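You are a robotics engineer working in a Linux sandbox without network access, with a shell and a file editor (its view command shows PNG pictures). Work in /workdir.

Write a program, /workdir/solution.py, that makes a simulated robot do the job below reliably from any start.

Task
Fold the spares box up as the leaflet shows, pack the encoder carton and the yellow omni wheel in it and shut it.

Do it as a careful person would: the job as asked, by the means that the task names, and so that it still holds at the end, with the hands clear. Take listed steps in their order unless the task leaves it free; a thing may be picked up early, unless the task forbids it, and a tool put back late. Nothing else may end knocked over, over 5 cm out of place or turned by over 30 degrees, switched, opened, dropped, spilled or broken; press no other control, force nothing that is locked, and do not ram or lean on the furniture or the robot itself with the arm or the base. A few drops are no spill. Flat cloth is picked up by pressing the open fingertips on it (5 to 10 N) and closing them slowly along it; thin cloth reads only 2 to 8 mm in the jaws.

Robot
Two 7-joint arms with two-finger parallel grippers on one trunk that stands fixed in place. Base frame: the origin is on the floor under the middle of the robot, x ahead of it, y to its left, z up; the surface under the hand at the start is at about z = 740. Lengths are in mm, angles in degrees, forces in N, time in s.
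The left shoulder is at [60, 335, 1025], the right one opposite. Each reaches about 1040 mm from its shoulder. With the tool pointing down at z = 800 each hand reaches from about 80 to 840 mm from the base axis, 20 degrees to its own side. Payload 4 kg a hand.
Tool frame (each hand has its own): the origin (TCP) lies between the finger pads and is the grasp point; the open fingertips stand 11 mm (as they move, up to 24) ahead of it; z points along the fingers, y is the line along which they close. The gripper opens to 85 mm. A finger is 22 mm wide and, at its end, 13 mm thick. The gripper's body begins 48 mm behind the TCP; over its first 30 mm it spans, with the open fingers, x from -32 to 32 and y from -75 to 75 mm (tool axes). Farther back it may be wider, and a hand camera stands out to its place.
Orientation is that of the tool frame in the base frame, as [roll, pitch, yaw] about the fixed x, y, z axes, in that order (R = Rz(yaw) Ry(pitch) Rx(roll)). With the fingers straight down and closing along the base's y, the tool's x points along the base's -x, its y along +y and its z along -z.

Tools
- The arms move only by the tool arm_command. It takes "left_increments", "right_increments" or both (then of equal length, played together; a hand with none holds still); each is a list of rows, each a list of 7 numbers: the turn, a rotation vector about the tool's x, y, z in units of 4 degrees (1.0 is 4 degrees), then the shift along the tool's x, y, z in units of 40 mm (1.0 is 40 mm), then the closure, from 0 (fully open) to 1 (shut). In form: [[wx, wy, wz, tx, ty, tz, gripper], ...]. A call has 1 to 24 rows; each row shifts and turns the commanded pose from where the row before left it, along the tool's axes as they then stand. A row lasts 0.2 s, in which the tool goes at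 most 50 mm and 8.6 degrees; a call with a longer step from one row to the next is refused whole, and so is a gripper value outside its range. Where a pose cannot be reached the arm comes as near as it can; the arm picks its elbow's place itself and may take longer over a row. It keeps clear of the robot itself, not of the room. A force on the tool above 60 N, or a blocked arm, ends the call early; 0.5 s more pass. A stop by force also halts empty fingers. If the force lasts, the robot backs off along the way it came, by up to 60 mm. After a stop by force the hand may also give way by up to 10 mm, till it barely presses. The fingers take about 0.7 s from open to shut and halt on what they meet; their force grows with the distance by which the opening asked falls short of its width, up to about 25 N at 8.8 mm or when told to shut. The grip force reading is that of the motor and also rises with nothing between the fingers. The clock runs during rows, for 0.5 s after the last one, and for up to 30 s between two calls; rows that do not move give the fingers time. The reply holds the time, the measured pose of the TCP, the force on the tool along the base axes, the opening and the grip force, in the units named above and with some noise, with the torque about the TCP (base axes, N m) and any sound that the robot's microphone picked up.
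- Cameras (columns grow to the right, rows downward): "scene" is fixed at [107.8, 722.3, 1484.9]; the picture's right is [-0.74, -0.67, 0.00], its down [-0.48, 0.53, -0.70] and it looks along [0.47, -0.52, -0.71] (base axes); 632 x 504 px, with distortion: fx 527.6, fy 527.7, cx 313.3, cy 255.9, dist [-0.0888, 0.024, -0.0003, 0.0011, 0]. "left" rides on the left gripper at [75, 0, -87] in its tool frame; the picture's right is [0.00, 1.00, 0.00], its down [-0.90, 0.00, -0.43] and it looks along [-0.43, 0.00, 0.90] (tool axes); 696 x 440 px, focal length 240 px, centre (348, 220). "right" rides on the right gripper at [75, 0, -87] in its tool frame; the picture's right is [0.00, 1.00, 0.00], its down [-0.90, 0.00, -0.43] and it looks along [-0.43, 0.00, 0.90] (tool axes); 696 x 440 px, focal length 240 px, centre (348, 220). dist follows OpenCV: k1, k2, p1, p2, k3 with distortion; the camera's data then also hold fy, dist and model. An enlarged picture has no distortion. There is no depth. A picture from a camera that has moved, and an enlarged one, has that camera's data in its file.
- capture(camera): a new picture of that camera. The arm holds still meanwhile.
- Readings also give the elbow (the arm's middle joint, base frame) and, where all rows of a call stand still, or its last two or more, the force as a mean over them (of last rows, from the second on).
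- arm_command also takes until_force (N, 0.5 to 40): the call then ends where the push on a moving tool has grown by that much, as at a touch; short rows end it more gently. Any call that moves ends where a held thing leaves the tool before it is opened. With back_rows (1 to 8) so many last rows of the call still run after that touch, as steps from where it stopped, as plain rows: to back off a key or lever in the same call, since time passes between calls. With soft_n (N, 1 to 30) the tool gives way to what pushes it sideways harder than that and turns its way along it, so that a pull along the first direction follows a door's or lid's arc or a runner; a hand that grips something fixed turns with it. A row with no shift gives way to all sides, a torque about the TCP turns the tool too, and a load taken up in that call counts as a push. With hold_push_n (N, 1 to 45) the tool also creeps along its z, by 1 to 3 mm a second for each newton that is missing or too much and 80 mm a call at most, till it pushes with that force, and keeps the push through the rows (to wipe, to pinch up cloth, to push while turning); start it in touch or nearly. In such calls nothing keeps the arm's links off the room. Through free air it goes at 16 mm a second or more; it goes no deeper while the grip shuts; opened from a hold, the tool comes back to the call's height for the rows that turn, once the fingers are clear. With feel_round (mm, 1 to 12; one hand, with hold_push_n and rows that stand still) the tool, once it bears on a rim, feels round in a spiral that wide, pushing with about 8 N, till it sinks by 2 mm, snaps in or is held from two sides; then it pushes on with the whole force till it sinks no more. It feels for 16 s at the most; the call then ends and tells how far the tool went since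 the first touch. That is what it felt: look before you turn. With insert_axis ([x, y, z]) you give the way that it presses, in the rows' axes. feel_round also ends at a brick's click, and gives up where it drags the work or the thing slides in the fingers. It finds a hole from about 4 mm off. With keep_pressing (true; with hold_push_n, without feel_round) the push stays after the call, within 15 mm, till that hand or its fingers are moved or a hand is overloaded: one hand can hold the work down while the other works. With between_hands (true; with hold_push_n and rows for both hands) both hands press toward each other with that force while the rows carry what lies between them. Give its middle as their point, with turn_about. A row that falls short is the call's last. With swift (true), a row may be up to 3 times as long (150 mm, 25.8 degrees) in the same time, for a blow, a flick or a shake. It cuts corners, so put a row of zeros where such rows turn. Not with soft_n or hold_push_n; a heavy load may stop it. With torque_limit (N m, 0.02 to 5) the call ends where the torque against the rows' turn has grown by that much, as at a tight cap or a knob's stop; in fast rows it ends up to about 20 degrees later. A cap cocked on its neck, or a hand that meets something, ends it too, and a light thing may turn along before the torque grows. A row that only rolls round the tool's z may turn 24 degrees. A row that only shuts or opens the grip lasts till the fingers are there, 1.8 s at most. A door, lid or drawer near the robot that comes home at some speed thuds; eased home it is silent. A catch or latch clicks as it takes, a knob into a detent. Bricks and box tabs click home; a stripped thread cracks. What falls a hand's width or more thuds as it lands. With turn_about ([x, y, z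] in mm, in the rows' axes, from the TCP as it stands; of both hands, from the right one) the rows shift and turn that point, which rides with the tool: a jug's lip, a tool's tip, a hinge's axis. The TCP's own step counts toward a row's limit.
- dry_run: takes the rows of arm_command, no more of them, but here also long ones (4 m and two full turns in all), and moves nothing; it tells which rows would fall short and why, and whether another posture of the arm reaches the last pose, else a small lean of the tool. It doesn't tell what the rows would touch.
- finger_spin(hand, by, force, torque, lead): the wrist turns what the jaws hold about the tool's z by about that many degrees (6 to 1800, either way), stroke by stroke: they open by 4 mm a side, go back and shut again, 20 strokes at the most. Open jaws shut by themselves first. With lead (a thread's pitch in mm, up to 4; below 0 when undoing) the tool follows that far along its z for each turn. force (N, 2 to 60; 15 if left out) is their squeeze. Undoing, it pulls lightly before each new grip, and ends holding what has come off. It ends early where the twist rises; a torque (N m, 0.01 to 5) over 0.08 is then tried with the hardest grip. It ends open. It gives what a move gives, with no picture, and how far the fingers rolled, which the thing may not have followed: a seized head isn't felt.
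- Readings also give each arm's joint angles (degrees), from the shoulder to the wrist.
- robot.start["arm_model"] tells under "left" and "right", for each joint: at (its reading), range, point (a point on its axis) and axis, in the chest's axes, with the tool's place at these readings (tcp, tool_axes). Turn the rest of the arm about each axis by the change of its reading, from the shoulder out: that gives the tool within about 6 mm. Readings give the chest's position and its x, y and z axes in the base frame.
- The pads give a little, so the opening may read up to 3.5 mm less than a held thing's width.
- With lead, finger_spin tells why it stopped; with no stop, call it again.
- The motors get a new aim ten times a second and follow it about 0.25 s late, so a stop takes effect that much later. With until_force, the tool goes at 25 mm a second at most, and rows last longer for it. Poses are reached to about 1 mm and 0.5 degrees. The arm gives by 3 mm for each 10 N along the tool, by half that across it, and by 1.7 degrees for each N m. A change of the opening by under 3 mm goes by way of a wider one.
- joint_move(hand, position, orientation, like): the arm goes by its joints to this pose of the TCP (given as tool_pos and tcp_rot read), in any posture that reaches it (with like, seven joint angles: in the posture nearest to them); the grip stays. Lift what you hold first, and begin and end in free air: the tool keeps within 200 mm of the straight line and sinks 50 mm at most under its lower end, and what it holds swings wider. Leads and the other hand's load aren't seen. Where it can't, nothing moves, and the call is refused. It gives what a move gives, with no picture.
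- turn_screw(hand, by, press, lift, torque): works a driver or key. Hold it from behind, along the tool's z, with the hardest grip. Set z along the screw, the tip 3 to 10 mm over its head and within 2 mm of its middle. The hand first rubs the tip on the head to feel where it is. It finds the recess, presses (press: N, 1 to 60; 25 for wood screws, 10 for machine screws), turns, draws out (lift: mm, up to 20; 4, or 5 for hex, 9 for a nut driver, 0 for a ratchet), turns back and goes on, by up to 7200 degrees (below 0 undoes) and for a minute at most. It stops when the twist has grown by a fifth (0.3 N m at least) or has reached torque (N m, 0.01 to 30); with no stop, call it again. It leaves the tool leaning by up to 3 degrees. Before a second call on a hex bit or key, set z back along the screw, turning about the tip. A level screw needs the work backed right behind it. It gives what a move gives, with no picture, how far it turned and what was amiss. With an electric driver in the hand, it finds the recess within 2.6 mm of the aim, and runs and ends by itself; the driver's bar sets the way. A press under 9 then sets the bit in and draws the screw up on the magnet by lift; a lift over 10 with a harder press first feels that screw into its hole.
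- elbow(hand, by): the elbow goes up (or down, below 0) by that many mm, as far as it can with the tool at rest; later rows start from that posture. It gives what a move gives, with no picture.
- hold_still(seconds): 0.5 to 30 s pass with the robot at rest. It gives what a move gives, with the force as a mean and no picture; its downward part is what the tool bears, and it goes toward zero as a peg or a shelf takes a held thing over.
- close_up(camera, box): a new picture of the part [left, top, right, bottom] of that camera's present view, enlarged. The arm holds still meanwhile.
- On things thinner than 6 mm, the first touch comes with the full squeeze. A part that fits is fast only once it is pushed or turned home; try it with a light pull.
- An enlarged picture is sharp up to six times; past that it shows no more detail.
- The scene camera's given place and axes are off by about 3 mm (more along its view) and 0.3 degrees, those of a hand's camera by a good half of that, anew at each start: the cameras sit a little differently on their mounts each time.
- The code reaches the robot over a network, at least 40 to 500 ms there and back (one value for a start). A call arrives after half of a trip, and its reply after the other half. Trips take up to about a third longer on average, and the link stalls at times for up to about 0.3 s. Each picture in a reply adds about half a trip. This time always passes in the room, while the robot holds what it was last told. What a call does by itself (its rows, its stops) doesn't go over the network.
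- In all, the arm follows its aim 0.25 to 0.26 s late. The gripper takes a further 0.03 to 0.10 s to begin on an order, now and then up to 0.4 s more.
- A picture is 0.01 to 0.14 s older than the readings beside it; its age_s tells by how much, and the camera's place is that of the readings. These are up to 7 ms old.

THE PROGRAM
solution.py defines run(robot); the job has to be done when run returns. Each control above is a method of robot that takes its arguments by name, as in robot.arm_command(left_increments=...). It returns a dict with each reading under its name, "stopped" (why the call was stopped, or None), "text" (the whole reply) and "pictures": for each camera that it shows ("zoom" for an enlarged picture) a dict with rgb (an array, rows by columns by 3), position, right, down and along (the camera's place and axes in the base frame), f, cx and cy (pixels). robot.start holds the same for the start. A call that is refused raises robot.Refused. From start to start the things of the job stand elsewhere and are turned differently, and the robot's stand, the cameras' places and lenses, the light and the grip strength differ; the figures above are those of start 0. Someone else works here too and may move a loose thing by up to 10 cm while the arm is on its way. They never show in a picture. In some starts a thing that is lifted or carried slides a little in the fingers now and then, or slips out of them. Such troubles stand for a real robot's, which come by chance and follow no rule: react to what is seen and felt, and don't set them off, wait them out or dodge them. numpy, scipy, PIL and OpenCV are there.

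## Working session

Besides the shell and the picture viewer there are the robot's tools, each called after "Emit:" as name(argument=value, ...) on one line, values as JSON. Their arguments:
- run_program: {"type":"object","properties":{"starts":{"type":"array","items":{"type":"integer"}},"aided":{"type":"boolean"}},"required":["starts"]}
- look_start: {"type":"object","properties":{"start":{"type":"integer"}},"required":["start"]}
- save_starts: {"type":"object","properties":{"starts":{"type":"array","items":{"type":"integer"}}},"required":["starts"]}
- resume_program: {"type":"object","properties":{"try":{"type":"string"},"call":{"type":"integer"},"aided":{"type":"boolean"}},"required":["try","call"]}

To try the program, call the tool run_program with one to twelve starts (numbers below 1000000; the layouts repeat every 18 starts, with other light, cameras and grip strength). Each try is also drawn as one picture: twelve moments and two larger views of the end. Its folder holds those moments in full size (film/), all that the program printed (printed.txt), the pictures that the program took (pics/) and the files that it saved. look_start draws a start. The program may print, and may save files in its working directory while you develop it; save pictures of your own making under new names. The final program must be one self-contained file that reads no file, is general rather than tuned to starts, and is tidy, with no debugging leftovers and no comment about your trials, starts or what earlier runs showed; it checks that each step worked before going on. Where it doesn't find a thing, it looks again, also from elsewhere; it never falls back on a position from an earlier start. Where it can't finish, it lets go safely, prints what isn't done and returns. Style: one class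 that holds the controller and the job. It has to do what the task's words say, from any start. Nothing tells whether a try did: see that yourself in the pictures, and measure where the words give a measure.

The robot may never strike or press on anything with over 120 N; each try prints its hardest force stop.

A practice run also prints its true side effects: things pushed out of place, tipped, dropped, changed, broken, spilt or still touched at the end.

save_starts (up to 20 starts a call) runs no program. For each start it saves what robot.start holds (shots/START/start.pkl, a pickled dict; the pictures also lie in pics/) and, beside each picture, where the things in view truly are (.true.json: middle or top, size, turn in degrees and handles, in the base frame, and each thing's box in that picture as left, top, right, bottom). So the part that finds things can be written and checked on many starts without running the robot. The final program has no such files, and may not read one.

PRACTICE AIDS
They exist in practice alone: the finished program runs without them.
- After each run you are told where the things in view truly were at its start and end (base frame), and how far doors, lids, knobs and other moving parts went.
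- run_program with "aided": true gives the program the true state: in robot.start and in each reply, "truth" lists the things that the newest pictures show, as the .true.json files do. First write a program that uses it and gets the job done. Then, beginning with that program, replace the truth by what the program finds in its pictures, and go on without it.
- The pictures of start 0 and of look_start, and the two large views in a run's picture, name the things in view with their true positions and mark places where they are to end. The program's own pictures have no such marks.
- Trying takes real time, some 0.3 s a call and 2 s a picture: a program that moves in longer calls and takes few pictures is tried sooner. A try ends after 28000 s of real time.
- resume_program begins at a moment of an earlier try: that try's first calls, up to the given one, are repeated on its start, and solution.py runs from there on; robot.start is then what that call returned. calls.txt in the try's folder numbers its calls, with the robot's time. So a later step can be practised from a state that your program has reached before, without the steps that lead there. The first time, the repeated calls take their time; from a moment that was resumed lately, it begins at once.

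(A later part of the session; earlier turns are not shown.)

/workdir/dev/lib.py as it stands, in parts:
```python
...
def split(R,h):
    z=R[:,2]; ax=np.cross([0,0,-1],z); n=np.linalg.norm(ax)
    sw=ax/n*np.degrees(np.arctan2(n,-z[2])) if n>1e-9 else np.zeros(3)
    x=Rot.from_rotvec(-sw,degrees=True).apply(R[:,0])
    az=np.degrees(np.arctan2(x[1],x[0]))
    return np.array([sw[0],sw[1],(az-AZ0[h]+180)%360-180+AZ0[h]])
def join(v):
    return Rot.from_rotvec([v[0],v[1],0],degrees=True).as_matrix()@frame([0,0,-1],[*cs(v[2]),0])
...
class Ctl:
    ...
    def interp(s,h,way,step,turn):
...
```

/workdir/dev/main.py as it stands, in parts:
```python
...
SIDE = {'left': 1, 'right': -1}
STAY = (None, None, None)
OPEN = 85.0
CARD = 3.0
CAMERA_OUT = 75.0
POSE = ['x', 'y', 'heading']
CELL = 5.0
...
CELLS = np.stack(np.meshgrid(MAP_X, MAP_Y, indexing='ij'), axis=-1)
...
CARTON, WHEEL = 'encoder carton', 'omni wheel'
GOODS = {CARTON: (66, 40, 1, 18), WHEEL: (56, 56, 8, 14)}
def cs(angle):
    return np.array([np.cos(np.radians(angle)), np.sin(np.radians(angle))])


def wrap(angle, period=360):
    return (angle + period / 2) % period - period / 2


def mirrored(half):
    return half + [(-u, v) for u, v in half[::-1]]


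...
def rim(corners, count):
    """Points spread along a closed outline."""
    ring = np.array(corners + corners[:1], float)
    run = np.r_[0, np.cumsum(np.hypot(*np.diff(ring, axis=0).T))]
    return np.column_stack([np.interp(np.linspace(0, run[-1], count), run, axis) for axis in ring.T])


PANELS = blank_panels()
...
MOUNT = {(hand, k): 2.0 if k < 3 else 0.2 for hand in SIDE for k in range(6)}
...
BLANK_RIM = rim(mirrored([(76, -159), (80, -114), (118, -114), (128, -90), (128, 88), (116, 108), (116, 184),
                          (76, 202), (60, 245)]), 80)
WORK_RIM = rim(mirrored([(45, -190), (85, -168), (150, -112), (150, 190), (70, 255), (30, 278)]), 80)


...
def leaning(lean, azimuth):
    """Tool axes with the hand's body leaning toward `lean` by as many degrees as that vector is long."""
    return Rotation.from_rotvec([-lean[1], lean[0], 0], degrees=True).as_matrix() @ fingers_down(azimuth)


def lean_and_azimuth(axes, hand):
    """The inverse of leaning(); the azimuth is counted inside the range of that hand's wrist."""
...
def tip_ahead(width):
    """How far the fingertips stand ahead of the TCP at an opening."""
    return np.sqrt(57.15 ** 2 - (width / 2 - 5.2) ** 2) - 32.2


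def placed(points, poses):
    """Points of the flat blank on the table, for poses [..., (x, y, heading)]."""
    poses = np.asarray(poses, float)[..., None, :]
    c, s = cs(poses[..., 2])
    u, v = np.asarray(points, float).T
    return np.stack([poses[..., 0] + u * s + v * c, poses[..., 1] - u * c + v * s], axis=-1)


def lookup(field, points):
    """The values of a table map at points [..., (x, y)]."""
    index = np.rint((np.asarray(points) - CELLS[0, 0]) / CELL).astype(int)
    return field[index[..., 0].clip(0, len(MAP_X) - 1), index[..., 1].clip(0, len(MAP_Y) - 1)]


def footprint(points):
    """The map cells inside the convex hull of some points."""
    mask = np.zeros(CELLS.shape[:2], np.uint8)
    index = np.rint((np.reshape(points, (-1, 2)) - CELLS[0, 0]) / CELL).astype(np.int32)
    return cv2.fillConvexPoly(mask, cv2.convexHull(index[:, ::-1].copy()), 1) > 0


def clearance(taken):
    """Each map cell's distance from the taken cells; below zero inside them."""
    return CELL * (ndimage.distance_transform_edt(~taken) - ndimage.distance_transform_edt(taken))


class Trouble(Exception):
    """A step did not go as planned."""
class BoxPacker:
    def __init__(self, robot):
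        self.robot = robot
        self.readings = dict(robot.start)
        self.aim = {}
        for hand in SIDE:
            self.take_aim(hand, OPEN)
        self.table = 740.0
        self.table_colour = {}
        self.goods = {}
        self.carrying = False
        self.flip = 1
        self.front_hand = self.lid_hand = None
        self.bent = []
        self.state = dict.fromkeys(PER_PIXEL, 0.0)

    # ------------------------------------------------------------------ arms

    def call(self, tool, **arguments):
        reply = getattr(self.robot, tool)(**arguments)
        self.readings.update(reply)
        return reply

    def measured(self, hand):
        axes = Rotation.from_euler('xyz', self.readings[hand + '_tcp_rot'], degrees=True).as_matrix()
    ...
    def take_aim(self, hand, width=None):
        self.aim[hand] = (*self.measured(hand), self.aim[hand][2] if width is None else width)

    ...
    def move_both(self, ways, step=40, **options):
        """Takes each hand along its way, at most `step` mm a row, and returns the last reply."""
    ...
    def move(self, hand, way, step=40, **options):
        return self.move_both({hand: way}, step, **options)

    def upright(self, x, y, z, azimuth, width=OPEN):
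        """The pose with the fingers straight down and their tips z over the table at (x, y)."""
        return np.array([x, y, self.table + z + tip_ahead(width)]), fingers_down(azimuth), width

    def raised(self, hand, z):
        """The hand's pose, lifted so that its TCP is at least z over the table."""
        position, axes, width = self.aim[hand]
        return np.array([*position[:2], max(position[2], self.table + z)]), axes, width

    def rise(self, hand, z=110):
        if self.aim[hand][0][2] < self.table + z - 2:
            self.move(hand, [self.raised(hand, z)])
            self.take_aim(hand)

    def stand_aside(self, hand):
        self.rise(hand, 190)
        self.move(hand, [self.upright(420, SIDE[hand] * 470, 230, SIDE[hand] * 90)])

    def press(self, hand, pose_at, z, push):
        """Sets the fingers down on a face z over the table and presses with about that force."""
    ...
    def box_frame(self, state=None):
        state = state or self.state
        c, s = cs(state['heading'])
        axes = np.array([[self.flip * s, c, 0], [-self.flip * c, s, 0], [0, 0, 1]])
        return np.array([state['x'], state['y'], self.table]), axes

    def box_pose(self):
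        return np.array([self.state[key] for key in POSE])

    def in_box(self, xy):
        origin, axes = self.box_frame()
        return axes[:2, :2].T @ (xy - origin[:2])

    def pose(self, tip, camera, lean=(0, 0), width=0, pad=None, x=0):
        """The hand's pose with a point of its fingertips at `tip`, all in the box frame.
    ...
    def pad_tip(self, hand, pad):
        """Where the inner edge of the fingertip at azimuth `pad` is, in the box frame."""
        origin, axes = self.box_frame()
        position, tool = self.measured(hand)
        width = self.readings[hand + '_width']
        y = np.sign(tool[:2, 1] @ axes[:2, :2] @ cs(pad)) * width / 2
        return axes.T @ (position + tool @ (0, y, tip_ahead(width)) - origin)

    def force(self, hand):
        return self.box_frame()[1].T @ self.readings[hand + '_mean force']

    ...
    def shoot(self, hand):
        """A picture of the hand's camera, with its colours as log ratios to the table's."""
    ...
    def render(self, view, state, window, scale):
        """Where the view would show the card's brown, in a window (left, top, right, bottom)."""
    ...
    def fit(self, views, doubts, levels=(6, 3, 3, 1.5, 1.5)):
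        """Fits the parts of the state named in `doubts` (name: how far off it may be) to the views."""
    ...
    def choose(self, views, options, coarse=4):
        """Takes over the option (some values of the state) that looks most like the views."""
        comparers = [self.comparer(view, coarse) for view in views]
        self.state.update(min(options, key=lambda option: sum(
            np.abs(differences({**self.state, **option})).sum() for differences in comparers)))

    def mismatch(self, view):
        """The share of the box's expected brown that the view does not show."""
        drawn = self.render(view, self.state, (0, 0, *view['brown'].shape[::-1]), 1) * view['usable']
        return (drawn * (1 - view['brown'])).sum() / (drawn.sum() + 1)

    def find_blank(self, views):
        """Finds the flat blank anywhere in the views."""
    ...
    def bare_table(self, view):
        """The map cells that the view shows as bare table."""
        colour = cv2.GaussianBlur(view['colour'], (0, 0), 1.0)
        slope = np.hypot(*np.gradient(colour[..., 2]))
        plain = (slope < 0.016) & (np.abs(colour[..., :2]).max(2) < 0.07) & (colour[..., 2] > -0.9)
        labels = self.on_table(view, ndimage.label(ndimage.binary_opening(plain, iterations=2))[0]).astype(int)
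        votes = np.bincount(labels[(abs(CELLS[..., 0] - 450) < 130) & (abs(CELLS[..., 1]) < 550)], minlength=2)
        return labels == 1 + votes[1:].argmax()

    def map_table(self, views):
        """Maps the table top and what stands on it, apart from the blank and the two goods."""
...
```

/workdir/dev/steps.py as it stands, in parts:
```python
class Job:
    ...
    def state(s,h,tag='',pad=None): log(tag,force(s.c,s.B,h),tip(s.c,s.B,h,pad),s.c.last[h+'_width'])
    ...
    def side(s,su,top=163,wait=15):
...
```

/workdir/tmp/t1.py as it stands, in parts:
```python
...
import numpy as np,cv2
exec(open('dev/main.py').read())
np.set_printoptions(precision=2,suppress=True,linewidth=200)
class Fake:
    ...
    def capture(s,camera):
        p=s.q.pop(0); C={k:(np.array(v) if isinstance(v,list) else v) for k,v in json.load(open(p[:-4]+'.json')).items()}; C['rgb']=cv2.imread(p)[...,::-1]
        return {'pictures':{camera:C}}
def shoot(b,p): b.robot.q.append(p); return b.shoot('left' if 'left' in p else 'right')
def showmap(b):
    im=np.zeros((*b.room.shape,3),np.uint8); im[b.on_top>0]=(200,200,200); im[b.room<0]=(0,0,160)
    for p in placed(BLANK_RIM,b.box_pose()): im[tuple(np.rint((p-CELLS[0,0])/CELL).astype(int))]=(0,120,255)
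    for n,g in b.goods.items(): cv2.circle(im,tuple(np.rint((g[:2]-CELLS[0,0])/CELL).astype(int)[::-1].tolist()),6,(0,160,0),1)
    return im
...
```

View /workdir/tmp/m.png

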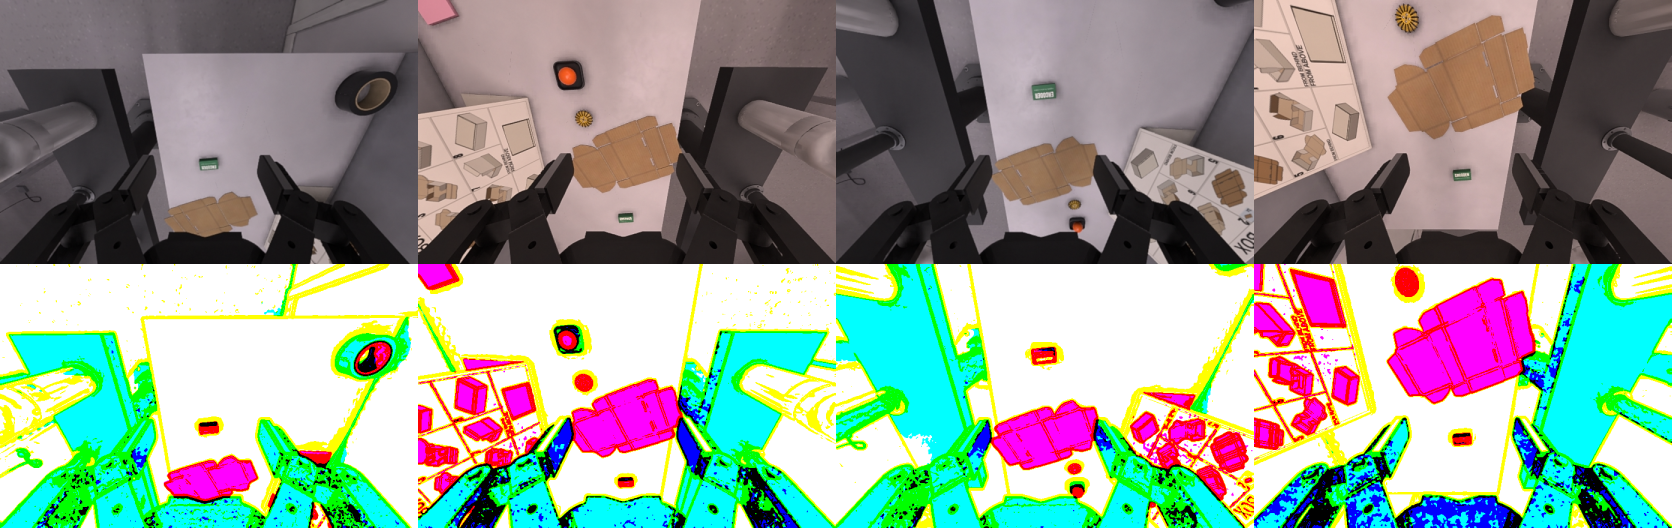

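```bash
cd /workdir; python3 - <<'E'
s=open('dev/main.py').read()
s=s.replace("(np.abs(colour[..., :2]).max(2) < 0.07)","(np.abs(colour[..., :2]).max(2) < 0.06)")
s=s.replace("""        votes = np.bincount(labels[(abs(CELLS[..., 0] - 450) < 130) & (abs(CELLS[..., 1]) < 550)], minlength=2)
        return labels == 1 + votes[1:].argmax()
""","""        votes = np.bincount(labels[(abs(CELLS[..., 0] - 450) < 110) & (abs(CELLS[..., 1]) < 400)])
        return (labels > 0) & np.isin(labels, np.flatnonzero(votes > 150))
""")
s=s.replace("""WORK_RIM = rim(mirrored([(45, -190), (85, -168), (150, -112), (150, 190), (70, 255), (30, 278)]), 80)
""","""# what blank and fingers cover during the folding
WORK_RIM = rim(mirrored([(25, -190), (80, -162), (150, -108), (150, 190), (62, 248), (20, 278)]), 80)
WORK_AREA = np.concatenate([WORK_RIM, 0.7 * WORK_RIM[::2], 0.35 * WORK_RIM[::4]])
""")
s=s.replace("""        self.bent = []
""","""        self.bent = []
        self.held = None
        self.clicks = 0
        self.clear_z = 110
        self.on_top = self.room = None
""")
s=s.replace("""        self.readings.update(reply)
        return reply
""","""        self.readings.update(reply)
        self.clicks += reply['text'].count('click')
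        return reply
""")
s=s.replace("""    def rise(self, hand, z=110):
        if self.aim""","""    def rise(self, hand, z=None):
        z = z or self.clear_z
        if self.aim""")
s+='''
    def survey(self):
        """Looks over the whole table with both hand cameras and returns the pictures."""
        self.move_both({hand: [self.raised(hand, 345)] for hand in SIDE})
        views = []
        for y in (400, 150):
            self.move_both({hand: [self.upright(450, k * y, 330, k * 90)] for hand, k in SIDE.items()})
            views += [self.shoot(hand) for hand in SIDE]
        return views

    def look(self, hand, v, panels=(), z=40):
        """Takes the hand's camera over (0, v) and measures the box; `panels` may stand at any angle."""
        origin, axes = self.box_frame()
        azimuth = lean_and_azimuth(self.aim[hand][1], hand)[2]
        x, y = (origin + axes[:, 1] * v)[:2] - CAMERA_OUT * cs(azimuth)
        self.move(hand, [self.raised(hand, self.clear_z), self.upright(x, y, self.clear_z + z, azimuth)])
        self.take_aim(hand)
        view = self.shoot(hand)
        self.measure(view, panels)
        return view

    def measure(self, view, panels=()):
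        self.bent += [name for name in panels if name not in self.bent]
        for lost in (False, True):
            if lost:
                x, y, heading = self.box_pose()
                shifts = range(-120, 121, 20)
                self.choose([view], [dict(x=x + dx, y=y + dy, heading=heading + turn)
                                     for dx, dy, turn in product(shifts, shifts, (-20, 0, 20))], 16)
                self.fit([view], dict(x=40, y=40, heading=20), (16, 12, 8))
            self.fit([view], dict(x=10, y=10, heading=4), (8, 5))
            for name in panels:
                self.choose([view], [{name: angle} for angle in (self.state[name], *range(-40, 121, 10))])
            self.fit([view], dict(x=10, y=10, heading=4, **{}) | dict.fromkeys(self.bent, 6), (4, 3, 1.5, 1.5))
            if self.mismatch(view) < 0.25:
                return
        raise Trouble('the box is not to be seen')

    def calibrate(self):
        """Learns how the cameras sit on the hands, from the flat blank seen from several sides."""
        views = []
        for turned in (0, 1):
            self.move_both({hand: [self.raised(hand, 190), self.pose(
                (CAMERA_OUT * (turned - 1), 40 + self.outward(hand) * 125, 180),
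                turned * 90 * self.outward(hand), width=OPEN)] for hand in SIDE})
            views += [self.shoot(hand) for hand in SIDE]
        self.fit(views, dict(x=20, y=20, heading=5), (8, 4))
        self.fit(views, dict(x=20, y=20, heading=5) | MOUNT, (3, 1.5, 1.5))

    # ------------------------------------------------ making room for the work

    def reach(self, hand, points):
        """How far inside its reach the hand is, upright over points [..., (x, y)] of the table."""
        distance = np.linalg.norm(points - np.array([60, 335 * SIDE[hand]]), axis=-1)
        return np.minimum(distance - 240, 728 - distance)

    def goods_gaps(self, points):
        """For each good, the gap between it and the nearest of the points [..., n, (x, y)]."""
        return np.array([np.linalg.norm(points - good[:2], axis=-1).min(-1) - 38 for good in self.goods.values()])

    def spot_cost(self, poses):
        """How ill places of the blank suit the folding, which needs a hand at each of its ends."""
        area = placed(WORK_AREA, poses)
        tight = np.maximum(12 - lookup(self.room, area).min(-1), 0) + np.maximum(-lookup(self.on_top, area).min(-1), 0)
        return (((poses[..., 0] - 470) / 25) ** 2 + (poses[..., 1] / 45) ** 2
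                + (wrap(poses[..., 2] - 90, 180) / 5) ** 2 + tight + 3 * (self.goods_gaps(area) < 10).sum(0))

    def route(self, goal):
        """The best way for the blank to a goal, by one pose between, as (cost, poses)."""
        start = self.box_pose()
        goal = np.array([*goal[:2], start[2] + wrap(goal[2] - start[2])])
        shifts = range(-150, 151, 30)
        vias = np.array([(*(start + goal)[:2] / 2 + (dx, dy), start[2] + share * (goal[2] - start[2]))
                         for dx, dy, share in product(shifts, shifts, (0, 0.25, 0.5, 0.75, 1))])[:, None]
        t = np.linspace(0, 1, 13)[:, None]
        ways = np.concatenate([start + t * (vias - start), vias + t[1:] * (goal - vias)], axis=1)
        rims = placed(BLANK_RIM, ways)
        sweep = np.linalg.norm(np.diff(rims, axis=1), axis=-1).max(-1)
        tight = (np.maximum(30 - lookup(self.room, rims).min(-1), 0)
                 + np.maximum(90 - lookup(self.on_top, ways[..., :2]), 0))
        cost = (sweep * (1 + (tight[:, 1:] / 12) ** 2)).sum(1) / 120 + 3 * (self.goods_gaps(rims).min(-1) < 15).sum(0)
        return cost.min(), ways[cost.argmin()]

    def plan(self):
        """The way of the blank to a good place for folding; only its present pose if it lies well."""
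        options = []
        for heading in (90, -90):
            goals = np.array(list(product(range(410, 541, 10), range(-160, 161, 10),
                                          range(heading - 10, heading + 11, 5))), float)
            costs = self.spot_cost(goals)
            cost, way = self.route(goals[costs.argmin()])
            options.append((cost + costs.min(), way))
        options.append((self.spot_cost(self.box_pose()) - 1, self.box_pose()[None]))
        return min(options, key=lambda option: option[0])[1]

    def clear_way(self, way):
        """Sets a good aside if the blank or the fingers would meet it; tells whether it moved one."""
        swept = np.any([footprint(points) for points in (*placed(BLANK_RIM, way), placed(WORK_RIM, way[-1]))], axis=0)
        gap = clearance(swept)
        for name, good in self.goods.items():
            if lookup(gap, good[:2]) > 42:
                continue
            hand = 'left' if good[1] > way[-1, 1] else 'right'
            others = [np.linalg.norm(CELLS - other[:2], axis=-1) - 40 for other in self.goods.values()
                      if other is not good]
            space = np.min([gap - 10, self.room, self.on_top - 15, self.reach(hand, CELLS) + 30, *others], axis=0)
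            cost = np.linalg.norm(CELLS - good[:2], axis=-1) + 20 * np.maximum(75 - space, 0)
            self.set_aside(name, hand, CELLS[np.unravel_index(cost.argmin(), cost.shape)])
            return True
        return False

    def drag(self, way):
        """Slides the blank along the first stretch of a way, with open fingers on one of its sides."""
        way = way[:max(2, np.argmin([*(abs(way[:, 2] - way[0, 2]) <= 32), False]))]
        options = []
        for hand, su, camera in product(SIDE, (1, -1), (90, -90)):
            spots = placed([(105 * su, 0)], way)[:, 0]
            azimuths = way[:, 2] + camera * su + 0.15 * (way[:, 2] - way[0, 2])
            azimuths += wrap(azimuths[0] + 20 * SIDE[hand]) - 20 * SIDE[hand] - azimuths[0]
            merit = min(self.reach(hand, spots).min(), 3 * (lookup(self.on_top, spots).min() - 45),
                        5 * (145 - abs(azimuths + 20 * SIDE[hand]).max()), 150)
            options.append((merit - 100 * (camera < 0) + 0.1 * SIDE[hand] * spots[:, 1].mean(), hand, spots, azimuths))
        _, hand, spots, azimuths = max(options, key=lambda option: option[0])
        self.stand_aside(self.other(hand))
        before = self.box_pose()
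        self.move(hand, [self.raised(hand, 150), self.upright(*spots[0], 140, azimuths[0])])
        self.find_flat(hand)
        if np.abs(placed(BLANK_RIM, self.box_pose()) - placed(BLANK_RIM, before)).max() > 15:
            return
        self.press(hand, lambda z: self.upright(*spots[0], z, azimuths[0]), CARD, 12)
        z = self.aim[hand][0][2] - self.table - tip_ahead(OPEN)
        self.move(hand, [self.upright(*spot, z, azimuth) for spot, azimuth in zip(spots, azimuths)] + [STAY], 20)
        self.state.update(zip(POSE, way[-1]))
        self.rise(hand, 190)
        self.find_flat(hand)

    def find_flat(self, hand):
        """Measures the flat blank from where the hand is, else from above the whole table."""
        view = self.shoot(hand)
        self.fit([view], dict(x=30, y=30, heading=10), (12, 8, 5, 3))
        if self.mismatch(view) > 0.1 and not self.find_blank(self.survey()):
            raise Trouble('the flat blank is not to be seen')

    def lay_out(self):
        """Finds everything and brings the blank to where both hands can work on it."""
        self.move_both({hand: [self.raised(hand, 345)] for hand in SIDE})
        for hand in sorted(SIDE, key=lambda hand: -abs(self.aim[hand][0][1])):
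            position, axes, _ = self.upright(450, 400 * SIDE[hand], 330, 90 * SIDE[hand])
            self.call('joint_move', hand=hand, position=position.tolist(), like=[-9, 12, 0, 87, 0, 81, -81],
                      orientation=Rotation.from_matrix(axes).as_euler('xyz', degrees=True).tolist())
            self.take_aim(hand)
        views = self.survey()
        if not self.find_blank(views):
            raise Trouble('the flat blank is not to be seen')
        self.map_table(views)
        for _ in range(14):
            way = self.plan()
            if self.clear_way(way):
                continue
            if len(way) == 1:
                break
            self.drag(way)
        if abs(wrap(self.state['heading'] - 90, 180)) > 20:
            raise Trouble('the blank does not follow the fingers')
        self.flip = 1 if cs(self.state['heading'])[1] > 0 else -1
        self.front_hand, self.lid_hand = ('right', 'left')[::self.flip]
        self.calibrate()

    # --------------------------------------------------------------- folding

    @staticmethod
    def other(hand):
        return 'left' if hand == 'right' else 'right'

    def outward(self, hand):
        """The sign of v on that hand's side."""
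        return 1 if hand == self.lid_hand else -1

    def let_go(self, z=None):
        if self.held:
            self.rise(self.held[0], z)
        self.held = None

    def hold(self, hand, u, v, push=30, lean=28, width=44, z=CARD):
        """Pins the box to the table at (u, v), the hand leaning away from the other one."""
        if self.held == (hand, u, v):
            return
        self.let_go()
        k, other = self.outward(hand), self.other(hand)
        if k * (v - self.in_box(self.aim[other][0][:2])[1]) < 70:
            self.move(other, [self.raised(other, self.clear_z),
                              self.pose((0, v - k * 120, self.clear_z + 20), -k * 90, width=OPEN)])
        self.held = (hand, u, v)
        self.press(hand, lambda height: self.pose((u, v, height), k * 90, (0, k * lean), width, x=11), z, push)

    def repeat(self, step, *arguments, tries=3):
        """Does a step till it tells that it worked; after trouble the hands draw back first."""
        why = 'it does not stay as it should'
        for attempt in range(tries):
            try:
                if step(attempt, *arguments):
                    return
            except Trouble as trouble:
                why = trouble
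                self.draw_back()
        raise Trouble(why)

    def draw_back(self):
        self.held = None
        for hand in SIDE:
            self.take_aim(hand)
            self.move(hand, [self.raised(hand, self.aim[hand][0][2] - self.table + 20)], 8)
            self.rise(hand)

    def beside(self, hinge, azimuth, camera):
        """Gives poses with the outer finger's pad so far from a hinge toward `azimuth`, and so high."""
        def at(out, z, width=45, lean=12):
            return self.pose((*hinge + out * cs(azimuth), z), camera, lean * cs(azimuth), width, azimuth)
        return at

    def break_crease(self, hand, hinge, azimuth, length, camera):
        """Lifts a flat panel by its edge once, so that it rests high enough for a finger to get under it."""
        at = self.beside(np.array(hinge), azimuth, camera)
        bite = [(length + out, -3.5) for out in (9, 7, 2, -3, -8, -13, -15, -15)]
        bite += [cs(angle) * (length - 15, length - 7.5) for angle in (2, 6, 11, 17, 24, 32, 40, 40, 40)]
        self.move(hand, [at(length + 9, z, OPEN, 4.5) for z in (90, 6)])
        self.move(hand, [at(*point, OPEN, 4.5) for point in bite])
        if self.force(hand)[:2] @ cs(azimuth) < 2:
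            return False
        tip = self.pad_tip(hand, azimuth)
        shift = (tip[:2] - hinge) @ cs(azimuth) - np.sqrt(max(length ** 2 - (tip[2] - CARD / 2) ** 2, 0))
        slid = self.box_frame()[1][:2, :2] @ cs(azimuth) * np.clip(shift, -12, 3)
        self.state['x'] += slid[0]
        self.state['y'] += slid[1]
        back = [length * cs(34) - (4, 0), length * cs(25) + (3, 0), (length + 8, 12)]
        self.move(hand, [at(*point, OPEN, 4.5) for point in back] + [at(length + 8, 3)])
        return True

    def fold_panel(self, hand, name, hinge, length, camera, top, dwell):
        """Folds a panel about a hinge that lies on the table, as far as `top`, and lets it spring back."""
        azimuth = PANELS[name][2]
        at = self.beside(np.array(hinge), azimuth, camera)

        def on_arc(angle, width=30):
            out, z = (length - 9) * cs(angle) + (1.5 * cs(angle)[1] - 2.5 * (angle > 90), CARD / 2)
            return at(out, z, width)

        if self.state[name] > 7:
            self.move(hand, [at(length + 8, 90), at(length + 8, 3)])
        elif not self.break_crease(hand, hinge, azimuth, length, camera):
            return
        self.move(hand, [at(length, 2), at(length - 6, 2)] + [on_arc(angle, 45) for angle in (6, 14, 24, 36)])
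        self.move(hand, [on_arc(angle) for angle in np.linspace(50, top, (top - 36) // 14)] + [STAY] * dwell, 12)
        self.move(hand, [on_arc(angle) for angle in np.arange(top - 16, top / 2 - 25, -17)]
                  + [at(25 if top > 150 else 45, 70, 30)], 15)
        self.state[name] = 0.55 * top

    def fold_side(self, attempt, su):
        name = ('side', su)
        self.hold(self.lid_hand, -15 * su, 26)
        self.fold_panel(self.front_hand, name, (81.5 * su, -35), 47, -90, 158 + 3 * attempt, 30)
        self.look(self.front_hand, -125, [name, ('ear', su, -1), ('ear', su, 1)])
        return self.state[name] > 72

    def overhang(self, lean, against, height):
        """How far shut fingers that lean so reach beyond their tip against a direction, up to a height."""
        up = np.linspace(0, 46, 24)
        across, thick = np.where(up < 38, 11, 19.5), np.interp(up, (0, 7, 46), (6.5, 13, 37))
        hull = np.concatenate([np.column_stack([i * across, k * thick, -up]) for i, k in product((1, -1), (1, -1))])
        hull = hull @ leaning(lean, 0).T
        return -(hull[hull[:, 2] < height, :2] @ against).min()

    def fold_ear(self, attempt, su, sv):
        name = ('ear', su, sv)
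        hand = self.lid_hand if sv > 0 else self.front_hand
        self.hold(self.other(hand), 0, -100 if sv > 0 else 48, push=15)

        def on_arc(angle, off=0, z=None):
            along, outside = cs(angle)[::-1] * (-su, sv), cs(angle) * (su, sv)
            lean = (su * np.interp(angle, (50, 120), (8, -8)), sv * 25)
            low = np.interp(angle, (0, 40, 90, 150), (9, 11, 14, 11))
            gap = CARD / 2 + self.overhang(lean, outside, 46 - low) + off
            return self.pose((*(82 * su, 53.3 * sv) + 40 * along + gap * outside, z or low), 0, lean)

        top = (158 if sv > 0 else 152) + 4 * attempt
        self.move(hand, [on_arc(0, 42, 85), on_arc(0, 42)])
        self.move(hand, [on_arc(angle) for angle in (*range(0, 91, 15), *np.linspace(105, top, 4))] + [STAY] * 8, 20)
        self.move(hand, [on_arc(angle) for angle in (125, 100, 75, 60)] + [on_arc(60, z=85)], 25)
        self.state[name] = 75
        self.look(hand, 130 * sv, [name])
        return self.state[name] > 55

    def square_sides(self, attempt):
        """Pushes both sides upright, so that the front ears lie low enough for the front wall."""
        hand = self.front_hand
        self.hold(self.lid_hand, 0, 51, lean=43, width=0)
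        for su in (1, -1):
            way = [(120, 80), (120, 28), (100, 28), (94, 28), (90, 28), (90, 28), (90, 28), (96, 28), (110, 30),
                   (110, 90)]
            self.move(hand, [self.pose((su * u, -15, z), -90, (8 * su, 0)) for u, z in way], 30)
            self.state['side', su] = 88
        self.look(hand, -125)
        return min(self.state['side', 1], self.state['side', -1]) > 82

    @staticmethod
    def inner_wall_point(front, roll, r):
        """(v, z) on the inner wall's outer face, r from its hinge; `roll` is its angle to the front wall."""
        along = 47 * cs(front) + 7 * cs(front + 0.62 * roll) + r * cs(front + roll) + 1.5 * cs(front + roll - 90)
        return (-56.5, CARD / 2) + along * (-1, 1)

    def roll_front(self, attempt):
        """Raises the front wall, rolls the inner wall over the ears and presses its tabs into the slots."""
        hand, point = self.front_hand, self.inner_wall_point
        self.hold(self.lid_hand, 0, 51, lean=43, width=0)
        clicks = self.clicks

        def behind(v, z, width=45, lean=12):
            return self.pose((0, v, z), 0, (0, -lean), width, -90)

        def astride(v, z, width, lean):
            return self.pose((0, v, z), 0, (0, lean), width, 90)

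        if self.state['inner'] > 7:
            self.move(hand, [behind(-166, 120), behind(-166, 3)])
        elif not self.break_crease(hand, (0, -106), -90, 50.5, 0):
            self.look(hand, -125, ['inner'])
            return False
        lifted = [behind(*point(front, roll, 46) + (3.4, -8.8)) for front, roll in
                  ((0, 16), (1, 25), (2, 35), (3, 48), (3, 60), (4, 72))]
        self.move(hand, [behind(-158, 2), behind(-151, 2), *lifted, behind(*point(5, 82, 36)),
                         behind(*point(6, 92, 35), 30), STAY, STAY], 10)
        self.move(hand, [behind(*point(front, 96, 32), 22) for front in (16, 28, 40, 52, 64, 75, 82)] + [STAY] * 2, 10)
        self.move(hand, [behind(*point(84, 100, 33) + (0, 1), 0, 6), STAY, STAY], 10)
        self.move(hand, [astride(-20, 51, width, lean) for width, lean in
                         ((8, 0), (16, 4), (24, 8), (32, 10), (40, 10), (48, 10))] + [STAY] * 2, 10)
        self.move(hand, [astride(-21, 44, 48, 8), astride(-22, 36, 48, 6), STAY, STAY], 10)
        if self.force(hand)[2] > 15:
            raise Trouble('the inner wall meets something')
        self.move(hand, [astride(*row) for row in ((-23, 28, 46, 3), (-25, 20, 44, 0), (-28, 12, 38, 0),
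                                                   (-30, 5, 34, 0))] + [STAY] * 2, 10)
        self.move(hand, [astride(v, z, width, 0) for v, z, width in
                         ((-36, 4, 27), (-41, 4, 20), (-45, 5, 14), (-49, 5, 7), (-52, 5, 0))] + [STAY] * 2, 10)
        self.move(hand, [self.pose((0, -53, z), 0, width=30) for z in (6, 6, 6, 70)], 30)
        self.state.update(front=89, top=81, inner=98)
        self.look(hand, -20)
        self.move(hand, [self.pose((0, -51, z), 0) for z in (70, 70, 56)])
        for z in range(50, 37, -3):
            if self.clicks >= clicks + 2:
                break
            self.move(hand, [self.pose((0, -51, z), 0), STAY, STAY])
        self.look(hand, -20, ['front', 'inner'])
        return self.clicks >= clicks + 2 and self.state['front'] > 80

    def fold_wing(self, attempt, su):
        name = ('wing', su)
        self.hold(self.front_hand, -15 * su, 111)
        self.fold_panel(self.lid_hand, name, (77 * su, 172), 39, 90, 170 + 5 * attempt, 5 + 10 * attempt)
        self.look(self.lid_hand, 265, [name])
        return self.state[name] > 86

    def fold_flap(self, attempt):
        """The flap is creased only so far that it stays springy: that is what keeps the lid shut."""
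        self.hold(self.front_hand, 0, 115, lean=35)
        self.fold_panel(self.lid_hand, 'flap', (0, 206.5), 38.5, 0, 98 + 6 * attempt, 0)
        self.look(self.lid_hand, 290, ['flap'])
        return self.state['flap'] > 38

    @staticmethod
    def lid_point(back, lid, r, flap=None):
        """(v, z) on the outer face of the lid, or of its flap, r from that panel's hinge."""
        point, angle = (56.5, CARD / 2) + 47 * cs(back), back + lid
        if flap is not None:
            point, angle = point + 103 * cs(angle), angle + flap
        return point + r * cs(angle) + CARD / 2 * cs(angle - 90)

    def behind_lid(self, v, z):
        return self.pose((0, v, z), 90, (0, 32), x=-11)

    def round_back(self, r, angle):
        return self.behind_lid(*(56.5, CARD / 2) + r * cs(angle))

    def raise_back(self, attempt):
        hand = self.lid_hand
        self.hold(self.front_hand, 0, 22, push=15, lean=35)

        def under_flap(angle, flap):
            return self.behind_lid(*self.lid_point(angle, 0.87 * angle, 20, flap))

        self.move(hand, [self.behind_lid(255, self.clear_z), self.behind_lid(255, 60), self.behind_lid(245, 17)])
        self.move(hand, [under_flap(angle, 58) for angle in (0, 4, 10, 17, 24, 32)] + [STAY] * 4, 20)
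        self.move(hand, [under_flap(angle, 52) for angle in (22, 12, 4)]
                  + [self.behind_lid(240, 45), self.round_back(165, 6)], 25)
        self.move(hand, [self.round_back(145, 7), self.round_back(138, 12)]
                  + [self.round_back(134, angle) for angle in (20, 30, 40, 50, 60, 70, 80, 87)] + [STAY] * 4, 20)
        self.move(hand, [self.round_back(135, angle) for angle in (75, 62, 50, 33)]
                  + [self.round_back(175, 30), self.behind_lid(220, 160)], 25)
        self.clear_z = 175
        self.state.update(back=36, lid=1)
        self.let_go()
        self.look(self.front_hand, -40, ['back', 'lid'], z=0)
        return self.state['back'] + self.state['lid'] > 25

    # --------------------------------------------------------------- packing

    def search(self, name, hand):
        """Looks for a good from above its last place, then over the whole table."""
        self.rise(hand, 260)
        views = [self.shoot(hand)] if name in self.goods else []
        if not views or self.find_good(views[0], name) is None:
            views = self.survey()
        finds = [(self.find_good(view, name), view['position'][:2]) for view in views]
        finds = [(np.linalg.norm(found[:2] - eye), tuple(found)) for found, eye in finds if found is not None]
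        if not finds:
            raise Trouble(f'the {name} is not to be seen')
        self.goods[name] = np.array(min(finds)[1])

    def grip_azimuth(self, name, hand):
        good = self.goods[name]
        if name == CARTON:
            return SIDE[hand] * 40 + wrap(good[2] - SIDE[hand] * 40, 180)
        azimuths = SIDE[hand] * np.arange(-45, 121, 15)
        fingers = good[:2] + np.array([-55, 55])[:, None, None] * cs(azimuths + 90).T
        return azimuths[(np.minimum(lookup(self.room, fingers).min(0), 35) - abs(azimuths - SIDE[hand] * 90) / 10).argmax()]

    def pick(self, name, hand):
        """Grips a good and lifts it a little; returns the grip's azimuth."""
        self.rise(hand)
        for _ in range(8):
            x, y, turn, _ = self.goods[name]
            azimuth = self.grip_azimuth(name, hand)
            self.move(hand, [self.upright(x, y, z, azimuth) for z in (self.clear_z - 20, 55)])
            found = self.find_good(self.shoot(hand), name)
            if found is None:
                self.search(name, hand)
                continue
            self.goods[name] = found
            if np.linalg.norm(found[:2] - (x, y)) > 15:
                continue
            if name == CARTON:
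                azimuth += wrap(found[2] - azimuth, 180)
            size = GOODS[name][1]
            position, axes, _ = self.upright(*found[:2], 4, azimuth, size)
            self.move(hand, [(position + (0, 0, 22), axes, min(size + 30, OPEN))], 15)
            if not self.move(hand, [(position, axes, None)], until_force=6)['stopped']:
                self.move(hand, [(position, axes, 0)] + [STAY] * 4)
                self.carrying = True
                try:
                    self.move(hand, [(position + (0, 0, 15), axes, 0), STAY], 10)
                    if self.readings[hand + '_width'] > 12:
                        return azimuth
                except Trouble:
                    pass
            self.release(hand, OPEN)
        raise Trouble(f'the {name} cannot be picked up')

    def release(self, hand, width):
        self.carrying = False
        self.move(hand, [(None, None, width), STAY, STAY])
        self.move(hand, [self.raised(hand, self.aim[hand][0][2] - self.table + 25)], 15)
        self.rise(hand)

    def carry(self, name, hand, way, down):
        """Carries the gripped good along a way and sets it down; tells whether it stayed in the fingers."""
        grip = self.readings[hand + '_width']
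        try:
            self.move(hand, way, 25)
            if self.readings[hand + '_width'] > 12:
                self.move(hand, [down], until_force=4)
                self.release(hand, min(grip + 6, OPEN))
                return True
        except Trouble:
            pass
        self.release(hand, OPEN)
        self.goods[name][:2] = self.aim[hand][0][:2]
        return False

    def set_aside(self, name, hand, spot):
        self.stand_aside(self.other(hand))
        azimuth = self.pick(name, hand)
        x, y = self.goods[name][:2]
        line = np.linspace((x, y), spot, 20)
        z = 20 if lookup(self.room, line).min() > 45 and (self.goods_gaps(line) < 40).sum() == 1 else 65
        size = GOODS[name][1]
        way = [self.upright(*xy, height, azimuth, size)[:2] + (0,) for xy, height in
               (((x, y), z), (spot, z), (spot, 14), (spot, 4))]
        self.carry(name, hand, way[:-1], way[-1])
        self.search(name, hand)

    def in_tray(self, name):
        u, v = self.in_box(self.goods[name][:2])
        return abs(u) < 62 and abs(v - 2) < 32

    def look_inside(self, hand, names):
        view = self.look(hand, 10 * self.outward(hand), z=0)
        for name in names:
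            found = self.find_good(view, name, CARD)
            if found is None:
                self.search(name, hand)
            else:
                self.goods[name] = found

    def pack(self, attempt, name, u):
        """Brings a good into the tray at (u, 2)."""
        if name not in self.goods:
            self.search(name, self.front_hand)
        hand = 'left' if self.goods[name][1] > self.state['y'] else 'right'
        self.stand_aside(self.other(hand))
        self.pick(name, hand)
        size, over = GOODS[name][1], 150 if hand == self.lid_hand else 70
        way = [self.pose((u, 2, z), 90 * self.outward(hand), width=size)[:2] + (0,) for z in (over, 58, 20, 6.5)]
        self.carry(name, hand, [self.raised(hand, over + tip_ahead(size))] + way[:-1], way[-1])
        self.look_inside(hand, [name])
        return self.in_tray(name)

    def push_carton_aside(self, attempt):
        """Slides the carton toward the far side, to leave room for the wheel and the fingers."""
        hand = self.lid_hand
        u, v = self.in_box(self.goods[CARTON][:2])
        self.hold(self.front_hand, 0, -54, push=10, lean=38, width=0, z=50)
        way = [(u - 46, 160), (u - 46, 30), (u - 46, 7), (u - 34, 7), (17, 7), (17, 7), (10, 7), (5, 40)]
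        poses = [self.pose((at, v, z), 90, (0, 10)) for at, z in way]
        self.move(hand, poses[:2])
        self.move(hand, poses[2:], 12)
        self.rise(hand)
        self.let_go()
        self.move(self.front_hand, [self.pose((0, -150, 160), -90, width=OPEN)])
        self.look_inside(hand, [CARTON])
        return self.in_box(self.goods[CARTON][:2])[0] > 44

    # -------------------------------------------------------------- shutting

    def shut(self, attempt):
        """One hand lowers the lid while the other steadies the box and then tucks the flap in."""
        hand, helper, point = self.lid_hand, self.front_hand, self.lid_point

        def in_front(v, z, lean=25):
            return self.pose((0, v, z), -90, (0, -lean), x=-11)

        def on_flap(lid, flap):
            return in_front(*point(90, lid, 28, flap))

        def on_lid(lid, camera=90):
            return self.pose((0, *point(90, lid, 80) + 11 * abs(cs(lid + 32)[0]) * cs(lid) - (2, 0)), camera, (0, 32))

        def spreading(width, lean, r):
            return self.pose((0, *point(90, 58, r)), 0, (0, lean), width, -90)

        def spanning(lid, z=38):
            """One finger on the lid and the other behind the back wall."""
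            span = (58.3, z) - point(90, lid, 72)
            return self.pose((0, 58.3, z), 0, (0, np.degrees(np.arctan2(-span[1], span[0]))), np.hypot(*span), 90)

        def together(way, helper_way):
            self.move_both({hand: way + [STAY] * 2, helper: helper_way + [STAY] * 2}, 20)
            if np.linalg.norm(self.force(hand)) > 10:
                raise Trouble('the lid meets something')

        self.move_both({hand: [self.raised(hand, self.clear_z), self.behind_lid(220, 160)],
                        helper: [self.raised(helper, self.clear_z), in_front(-80, 120, 38)]})
        self.move_both({hand: [self.round_back(175, 30), self.round_back(135, 30)],
                        helper: [in_front(-70, 46, 38), in_front(-58.5, 44, 38)]}, 30)
        together([self.round_back(135, angle) for angle in (42, 55, 65, 75, 85, 92)], [])
        together([on_lid(lid) for lid in (12, 25, 35, 45, 52, 58)], [])
        together([on_lid(58, camera=0)] + [spreading(width, 29, 76) for width in (10, 25, 40, 55, 70, OPEN)]
                 + [spreading(OPEN, 36, 72), spanning(58)], [])
        together([], [in_front(-85, 50, 38), in_front(-92, 95, 30), in_front(-75, 112), in_front(-50, 112)])
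        together([], [on_flap(58, 50), on_flap(58, 60), on_flap(59, 70)])
        together([spanning(lid) for lid in (59, 61, 62, 63)],
                 [on_flap(60, 81), on_flap(61, 92), on_flap(62, 105), on_flap(63, 120)])
        together([spanning(lid) for lid in (66, 70, 74)], [in_front(-36, 62), in_front(-38, 58), in_front(-40, 56.5)])
        together([spanning(78, 36), spanning(85, 33)], [in_front(-48, 58), in_front(-65, 62)])
        together([spanning(90, 31)] + [STAY] * 8, [])
        position, axes, width = self.aim[hand]
        box = self.box_frame()[1]
        self.move(hand, [(position + box @ (0, v, z), axes, width + 6) for v, z in ((4, 15), (30, 110))], 10)
        self.move(helper, [in_front(-100, 130)], 20)
        self.stand_aside(hand)
        self.state.update(back=88, lid=92, flap=86)
        return self.is_shut()

    def is_shut(self):
        """No card from the inside shows, and the lid's front edge is level with the walls."""
        hand = self.front_hand
        self.move(hand, [self.pose((0, -60, 150), -90, width=OPEN)])
        view = self.shoot(hand)
        self.choose([view], [{}] + [dict(back=back, lid=lid, flap=65)
                                    for back, lid in product(range(40, 91, 10), range(0, 71, 10))])
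        if self.state['lid'] < 80:
            self.measure(view, ['back', 'lid', 'flap'])
            return False
        self.move(hand, [self.pose((0, -30, z), -90) for z in (120, 85)])
        self.move(hand, [self.pose((0, -30, 49), -90)], until_force=1.5)
        height = self.pad_tip(hand, 0)[2]
        self.rise(hand)
        return height < 58

    # --------------------------------------------------------------- the job

    def fold_sides(self):
        for su in (-1, 1):
            self.repeat(self.fold_side, su, tries=4)

    def fold_ears(self):
        for sv, su in product((-1, 1), (1, -1)):
            self.repeat(self.fold_ear, su, sv)

    def fold_front(self):
        self.repeat(self.square_sides)
        self.repeat(self.roll_front, tries=4)

    def fold_lid(self):
        for su in (1, -1):
            self.repeat(self.fold_wing, su, tries=4)
        self.repeat(self.fold_flap, tries=4)

    def fold_back(self):
        self.repeat(self.raise_back)

    def pack_carton(self):
        self.repeat(self.pack, CARTON, 22, tries=5)
        self.repeat(self.push_carton_aside)

    def pack_wheel(self):
        self.repeat(self.pack, WHEEL, -21, tries=5)

    def shut_box(self):
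        self.repeat(self.shut)

    def steps(self):
        return [('laying the blank out', self.lay_out), ('folding the sides up', self.fold_sides),
                ('folding the ears in', self.fold_ears), ('locking the front wall', self.fold_front),
                ('folding the wings and the flap', self.fold_lid), ('raising the back wall', self.fold_back),
                ('packing the carton', self.pack_carton), ('packing the wheel', self.pack_wheel),
                ('shutting the box', self.shut_box)]

    def finish(self):
        """Lets go of everything and takes both hands away."""
        try:
            self.carrying = False
            self.draw_back()
            for hand in SIDE:
                self.stand_aside(hand)
        except (Trouble, self.robot.Refused) as trouble:
            print(f'The hands could not be taken right away: {trouble}.')

    def run(self):
        steps = self.steps()
        try:
            while steps:
                steps[0][1]()
                steps.pop(0)
            print('The box is folded, packed and shut.')
        except (Trouble, self.robot.Refused) as trouble:
            print(f'Stopped: {trouble}. Not done: {", ".join(name for name, _ in steps)}.')
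        self.finish()


def run(robot):
    BoxPacker(robot).run()
'''
s=s.replace("dict(x=10, y=10, heading=4, **{})","dict(x=10, y=10, heading=4)")
open('dev/main.py','w').write(s)
E
cat > dev/hook.py <<'E'


# ---- development hook ----
import time as _time, traceback as _tb
np.set_printoptions(precision=1, suppress=True, linewidth=200)
LOG=open('log.txt','w')
def log(*a): print(*a,file=LOG,flush=True)
def short(n): return n if isinstance(n,str) else n[0][0].upper()+''.join('+-'[k<0] for k in n[1:])
class Dev(BoxPacker):
    def __init__(s,robot):
        s.T={}; s.n=0; s.keep(robot.start); super().__init__(robot)
    def keep(s,r):
        for t in r.get('truth') or []: s.T[t['name'].replace('spares box ','')]=dict(t,t=r.get('time'))
    def call(s,tool,**k):
        r=super().call(tool,**k); s.keep(r); s.n+=1
        extra=[l[:150] for l in r['text'].split('\n') if l and not l.startswith(('left_','right_','time','chest','left joints','right joints','stops so far','picture'))]
        if extra and tool!='capture': log('   !!',s.n,r['time'],extra)
        if tool=='arm_command':
            f={h[0]:r.get(h+'_mean force',r[h+'_wrist_force']) for h in SIDE if h+'_increments' in k}
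            print(s.n,r['time'],_tb.extract_stack()[-4].name,{h:np.round(s.box_frame()[1].T@v,1).tolist() for h,v in f.items()},[r[h+'_width'] for h in SIDE if h[0] in f],file=FLOG,flush=True)
        return r
    def true(s,n):
        lr=lambda su:'right' if su*s.flip>0 else 'left'
        k={'front':'front wall','top':'wall top','inner':'inner wall','back':'back wall','lid':'lid','flap':'lid flap'}.get(n) or \
          {'side':'%s side','wing':'%s lid wing','ear':'%s '+('back' if n[-1]>0 else 'front')+' ear'}[n[0]]%lr(n[1])
        return s.T.get(k)
    def report(s,tag,names=()):
        out=f"{s.n} {s.readings['time']:.0f}s {tag} {s.box_pose()}"
        b=s.T.get('spares box')
        if b: out+=f" err {np.array([s.state['x']-b['centre'][0],s.state['y']-b['centre'][1],wrap(s.state['heading']-90-b['yaw'])])}"+('' if b['t']==s.readings['time'] else '?')
        for n in s.bent:
            t=s.true(n); d=t and t['t']==s.readings['time']
            if n in names or (d and abs(t['now']-s.state[n])>7): out+=f" {short(n)}={s.state[n]:.0f}"+(f"/{t['now']:.0f}" if d else '')
        log(out)
    def measure(s,view,panels=()):
        try: super().measure(view,panels)
        finally: s.report(f'look {s.mismatch(view):.2f}',panels); s.dump(view)
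    def dump(s,view):
        d=s.render(view,s.state,(0,0,696,440),1); im=view['rgb'][...,::-1].copy()
        im[cv2.morphologyEx(d,cv2.MORPH_GRADIENT,np.ones((2,2)))>0]=(255,0,0); cv2.imwrite(f'fit{s.n:03d}.png',im)
        import pickle; pickle.dump({k:v for k,v in vars(s).items() if k not in('robot','readings')},open(f'state{s.n:03d}.pkl','wb'))
    def find_flat(s,h): super().find_flat(h); s.report('flat')
    def calibrate(s): super().calibrate(); s.report('cal'); log('   ',np.array([s.state[k] for k in MOUNT]))
    def plan(s): w=super().plan(); log(s.n,'plan',w[0],w[len(w)//2],w[-1],f'{s.spot_cost(w[-1]):.1f}'); return w
    def find_good(s,view,name,z=0):
        f=super().find_good(view,name,z); t=s.T.get(name) or s.T.get('yellow '+name)
        if view['position'][2]<1100: log(s.n,name,f,t and (t['centre'],t['yaw']),f is not None and s.in_box(f[:2]))
        return f
    def repeat(s,step,*a,**k):
        def st(i,*a):
            if i: log('RETRY',step.__name__,a,i)
            try: return step(i,*a)
            except Trouble as t: log('TROUBLE',s.n,step.__name__,t); raise
        super().repeat(st,*a,**k)
    def steps(s): return super().steps()[FIRST:LAST]
FLOG=open('forces.txt','w')
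FIRST,LAST=0,9
def run(robot):
    Dev(robot).run(); log('cpu',_time.process_time())
E
cat > tmp/t3.py <<'E'
exec(open('tmp/t1.py').read().split("if __name__")[0])
out=[]
for d in sorted(glob.glob(sys.argv[1])):
    b=BoxPacker(Fake()); f=[p for p in sorted(glob.glob(d+'/pics/*.png')) if 'scene' not in p and '000_' not in p]
    V=[shoot(b,p) for p in f[:4]]; ok=b.find_blank(V); b.map_table(V); t=time.time(); w=b.plan(); print(d,ok,w[0],w[len(w)//2],w[-1],b.spot_cost(w[-1]),round(time.time()-t,1))
    im=showmap(b)
    for q,R,c in [(q,BLANK_RIM,(0,200,200)) for q in w[::4]]+[(w[-1],WORK_RIM,(255,0,0))]:
        cv2.polylines(im,[np.rint((placed(R,q)-CELLS[0,0])/CELL).astype('i4')[:,::-1].copy()],True,c)
    out.append(cv2.resize(im[::-1,::-1][10:,20:-20],None,fx=1.5,fy=1.5,interpolation=0))
out+=[out[0]*0]*(-len(out)%4)
cv2.imwrite('tmp/m.png',np.vstack([np.hstack(out[i:i+4]) for i in range(0,len(out),4)]))
E
python3 tmp/t3.py 'runs/039*'
```

```text
Traceback (most recent call last):
  File "/workdir/tmp/t3.py", line 5, in <module>
    V=[shoot(b,p) for p in f[:4]]; ok=b.find_blank(V); b.map_table(V); t=time.time(); w=b.plan(); print(d,ok,w[0],w[len(w)//2],w[-1],b.spot_cost(w[-1]),round(time.time()-t,1))
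       ~~~~~^^^^^
  File "<string>", line 10, in shoot
  File "<string>", line 317, in shoot
  File "<string>", line 177, in call
KeyError: 'text'
```

View /workdir/tmp/m.png

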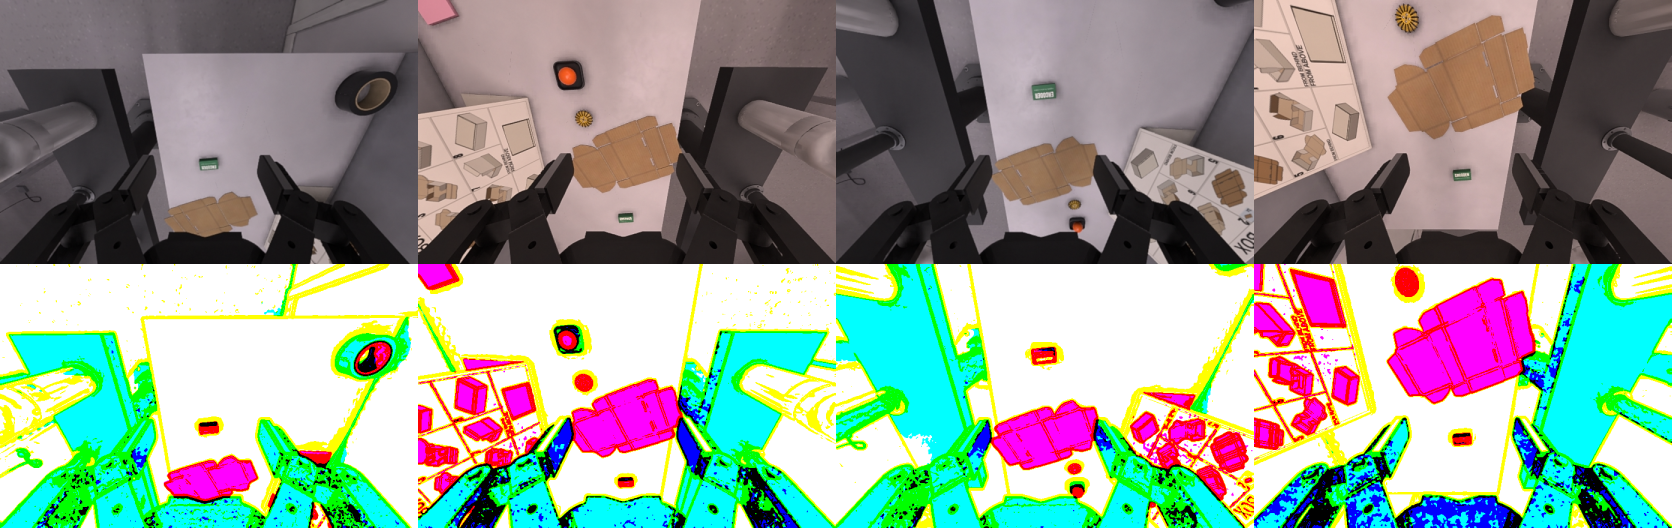

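```bash
cd /workdir; sed -i "s/return {'pictures':{camera:C}}/return {'pictures':{camera:C},'text':''}/" tmp/t1.py; python3 tmp/t3.py 'runs/039*' && echo ok
```

```text
runs/039_start13 True [493.79  22.96  56.5 ] [461.9   26.48  56.5 ] [490.  30.  85.] 2.0844444444444443 0.7
runs/039_start14 True [403.13 -99.9  138.74] [466.57 -49.95 114.37] [470.   0.  90.] 3.0 0.7
runs/039_start2 True [ 420.5  -174.88   22.51] [ 445.25 -147.44   56.25] [470.   0.  90.] 3.0 0.7
runs/039_start8 True [ 519.55 -118.22  343.69] [ 504.78 -119.11  343.69] [490.   0. 270.] 3.64 0.6
ok
```

```bash
cd /workdir
cat dev/main.py dev/hook.py > solution.py
```

```text
(no output)
```

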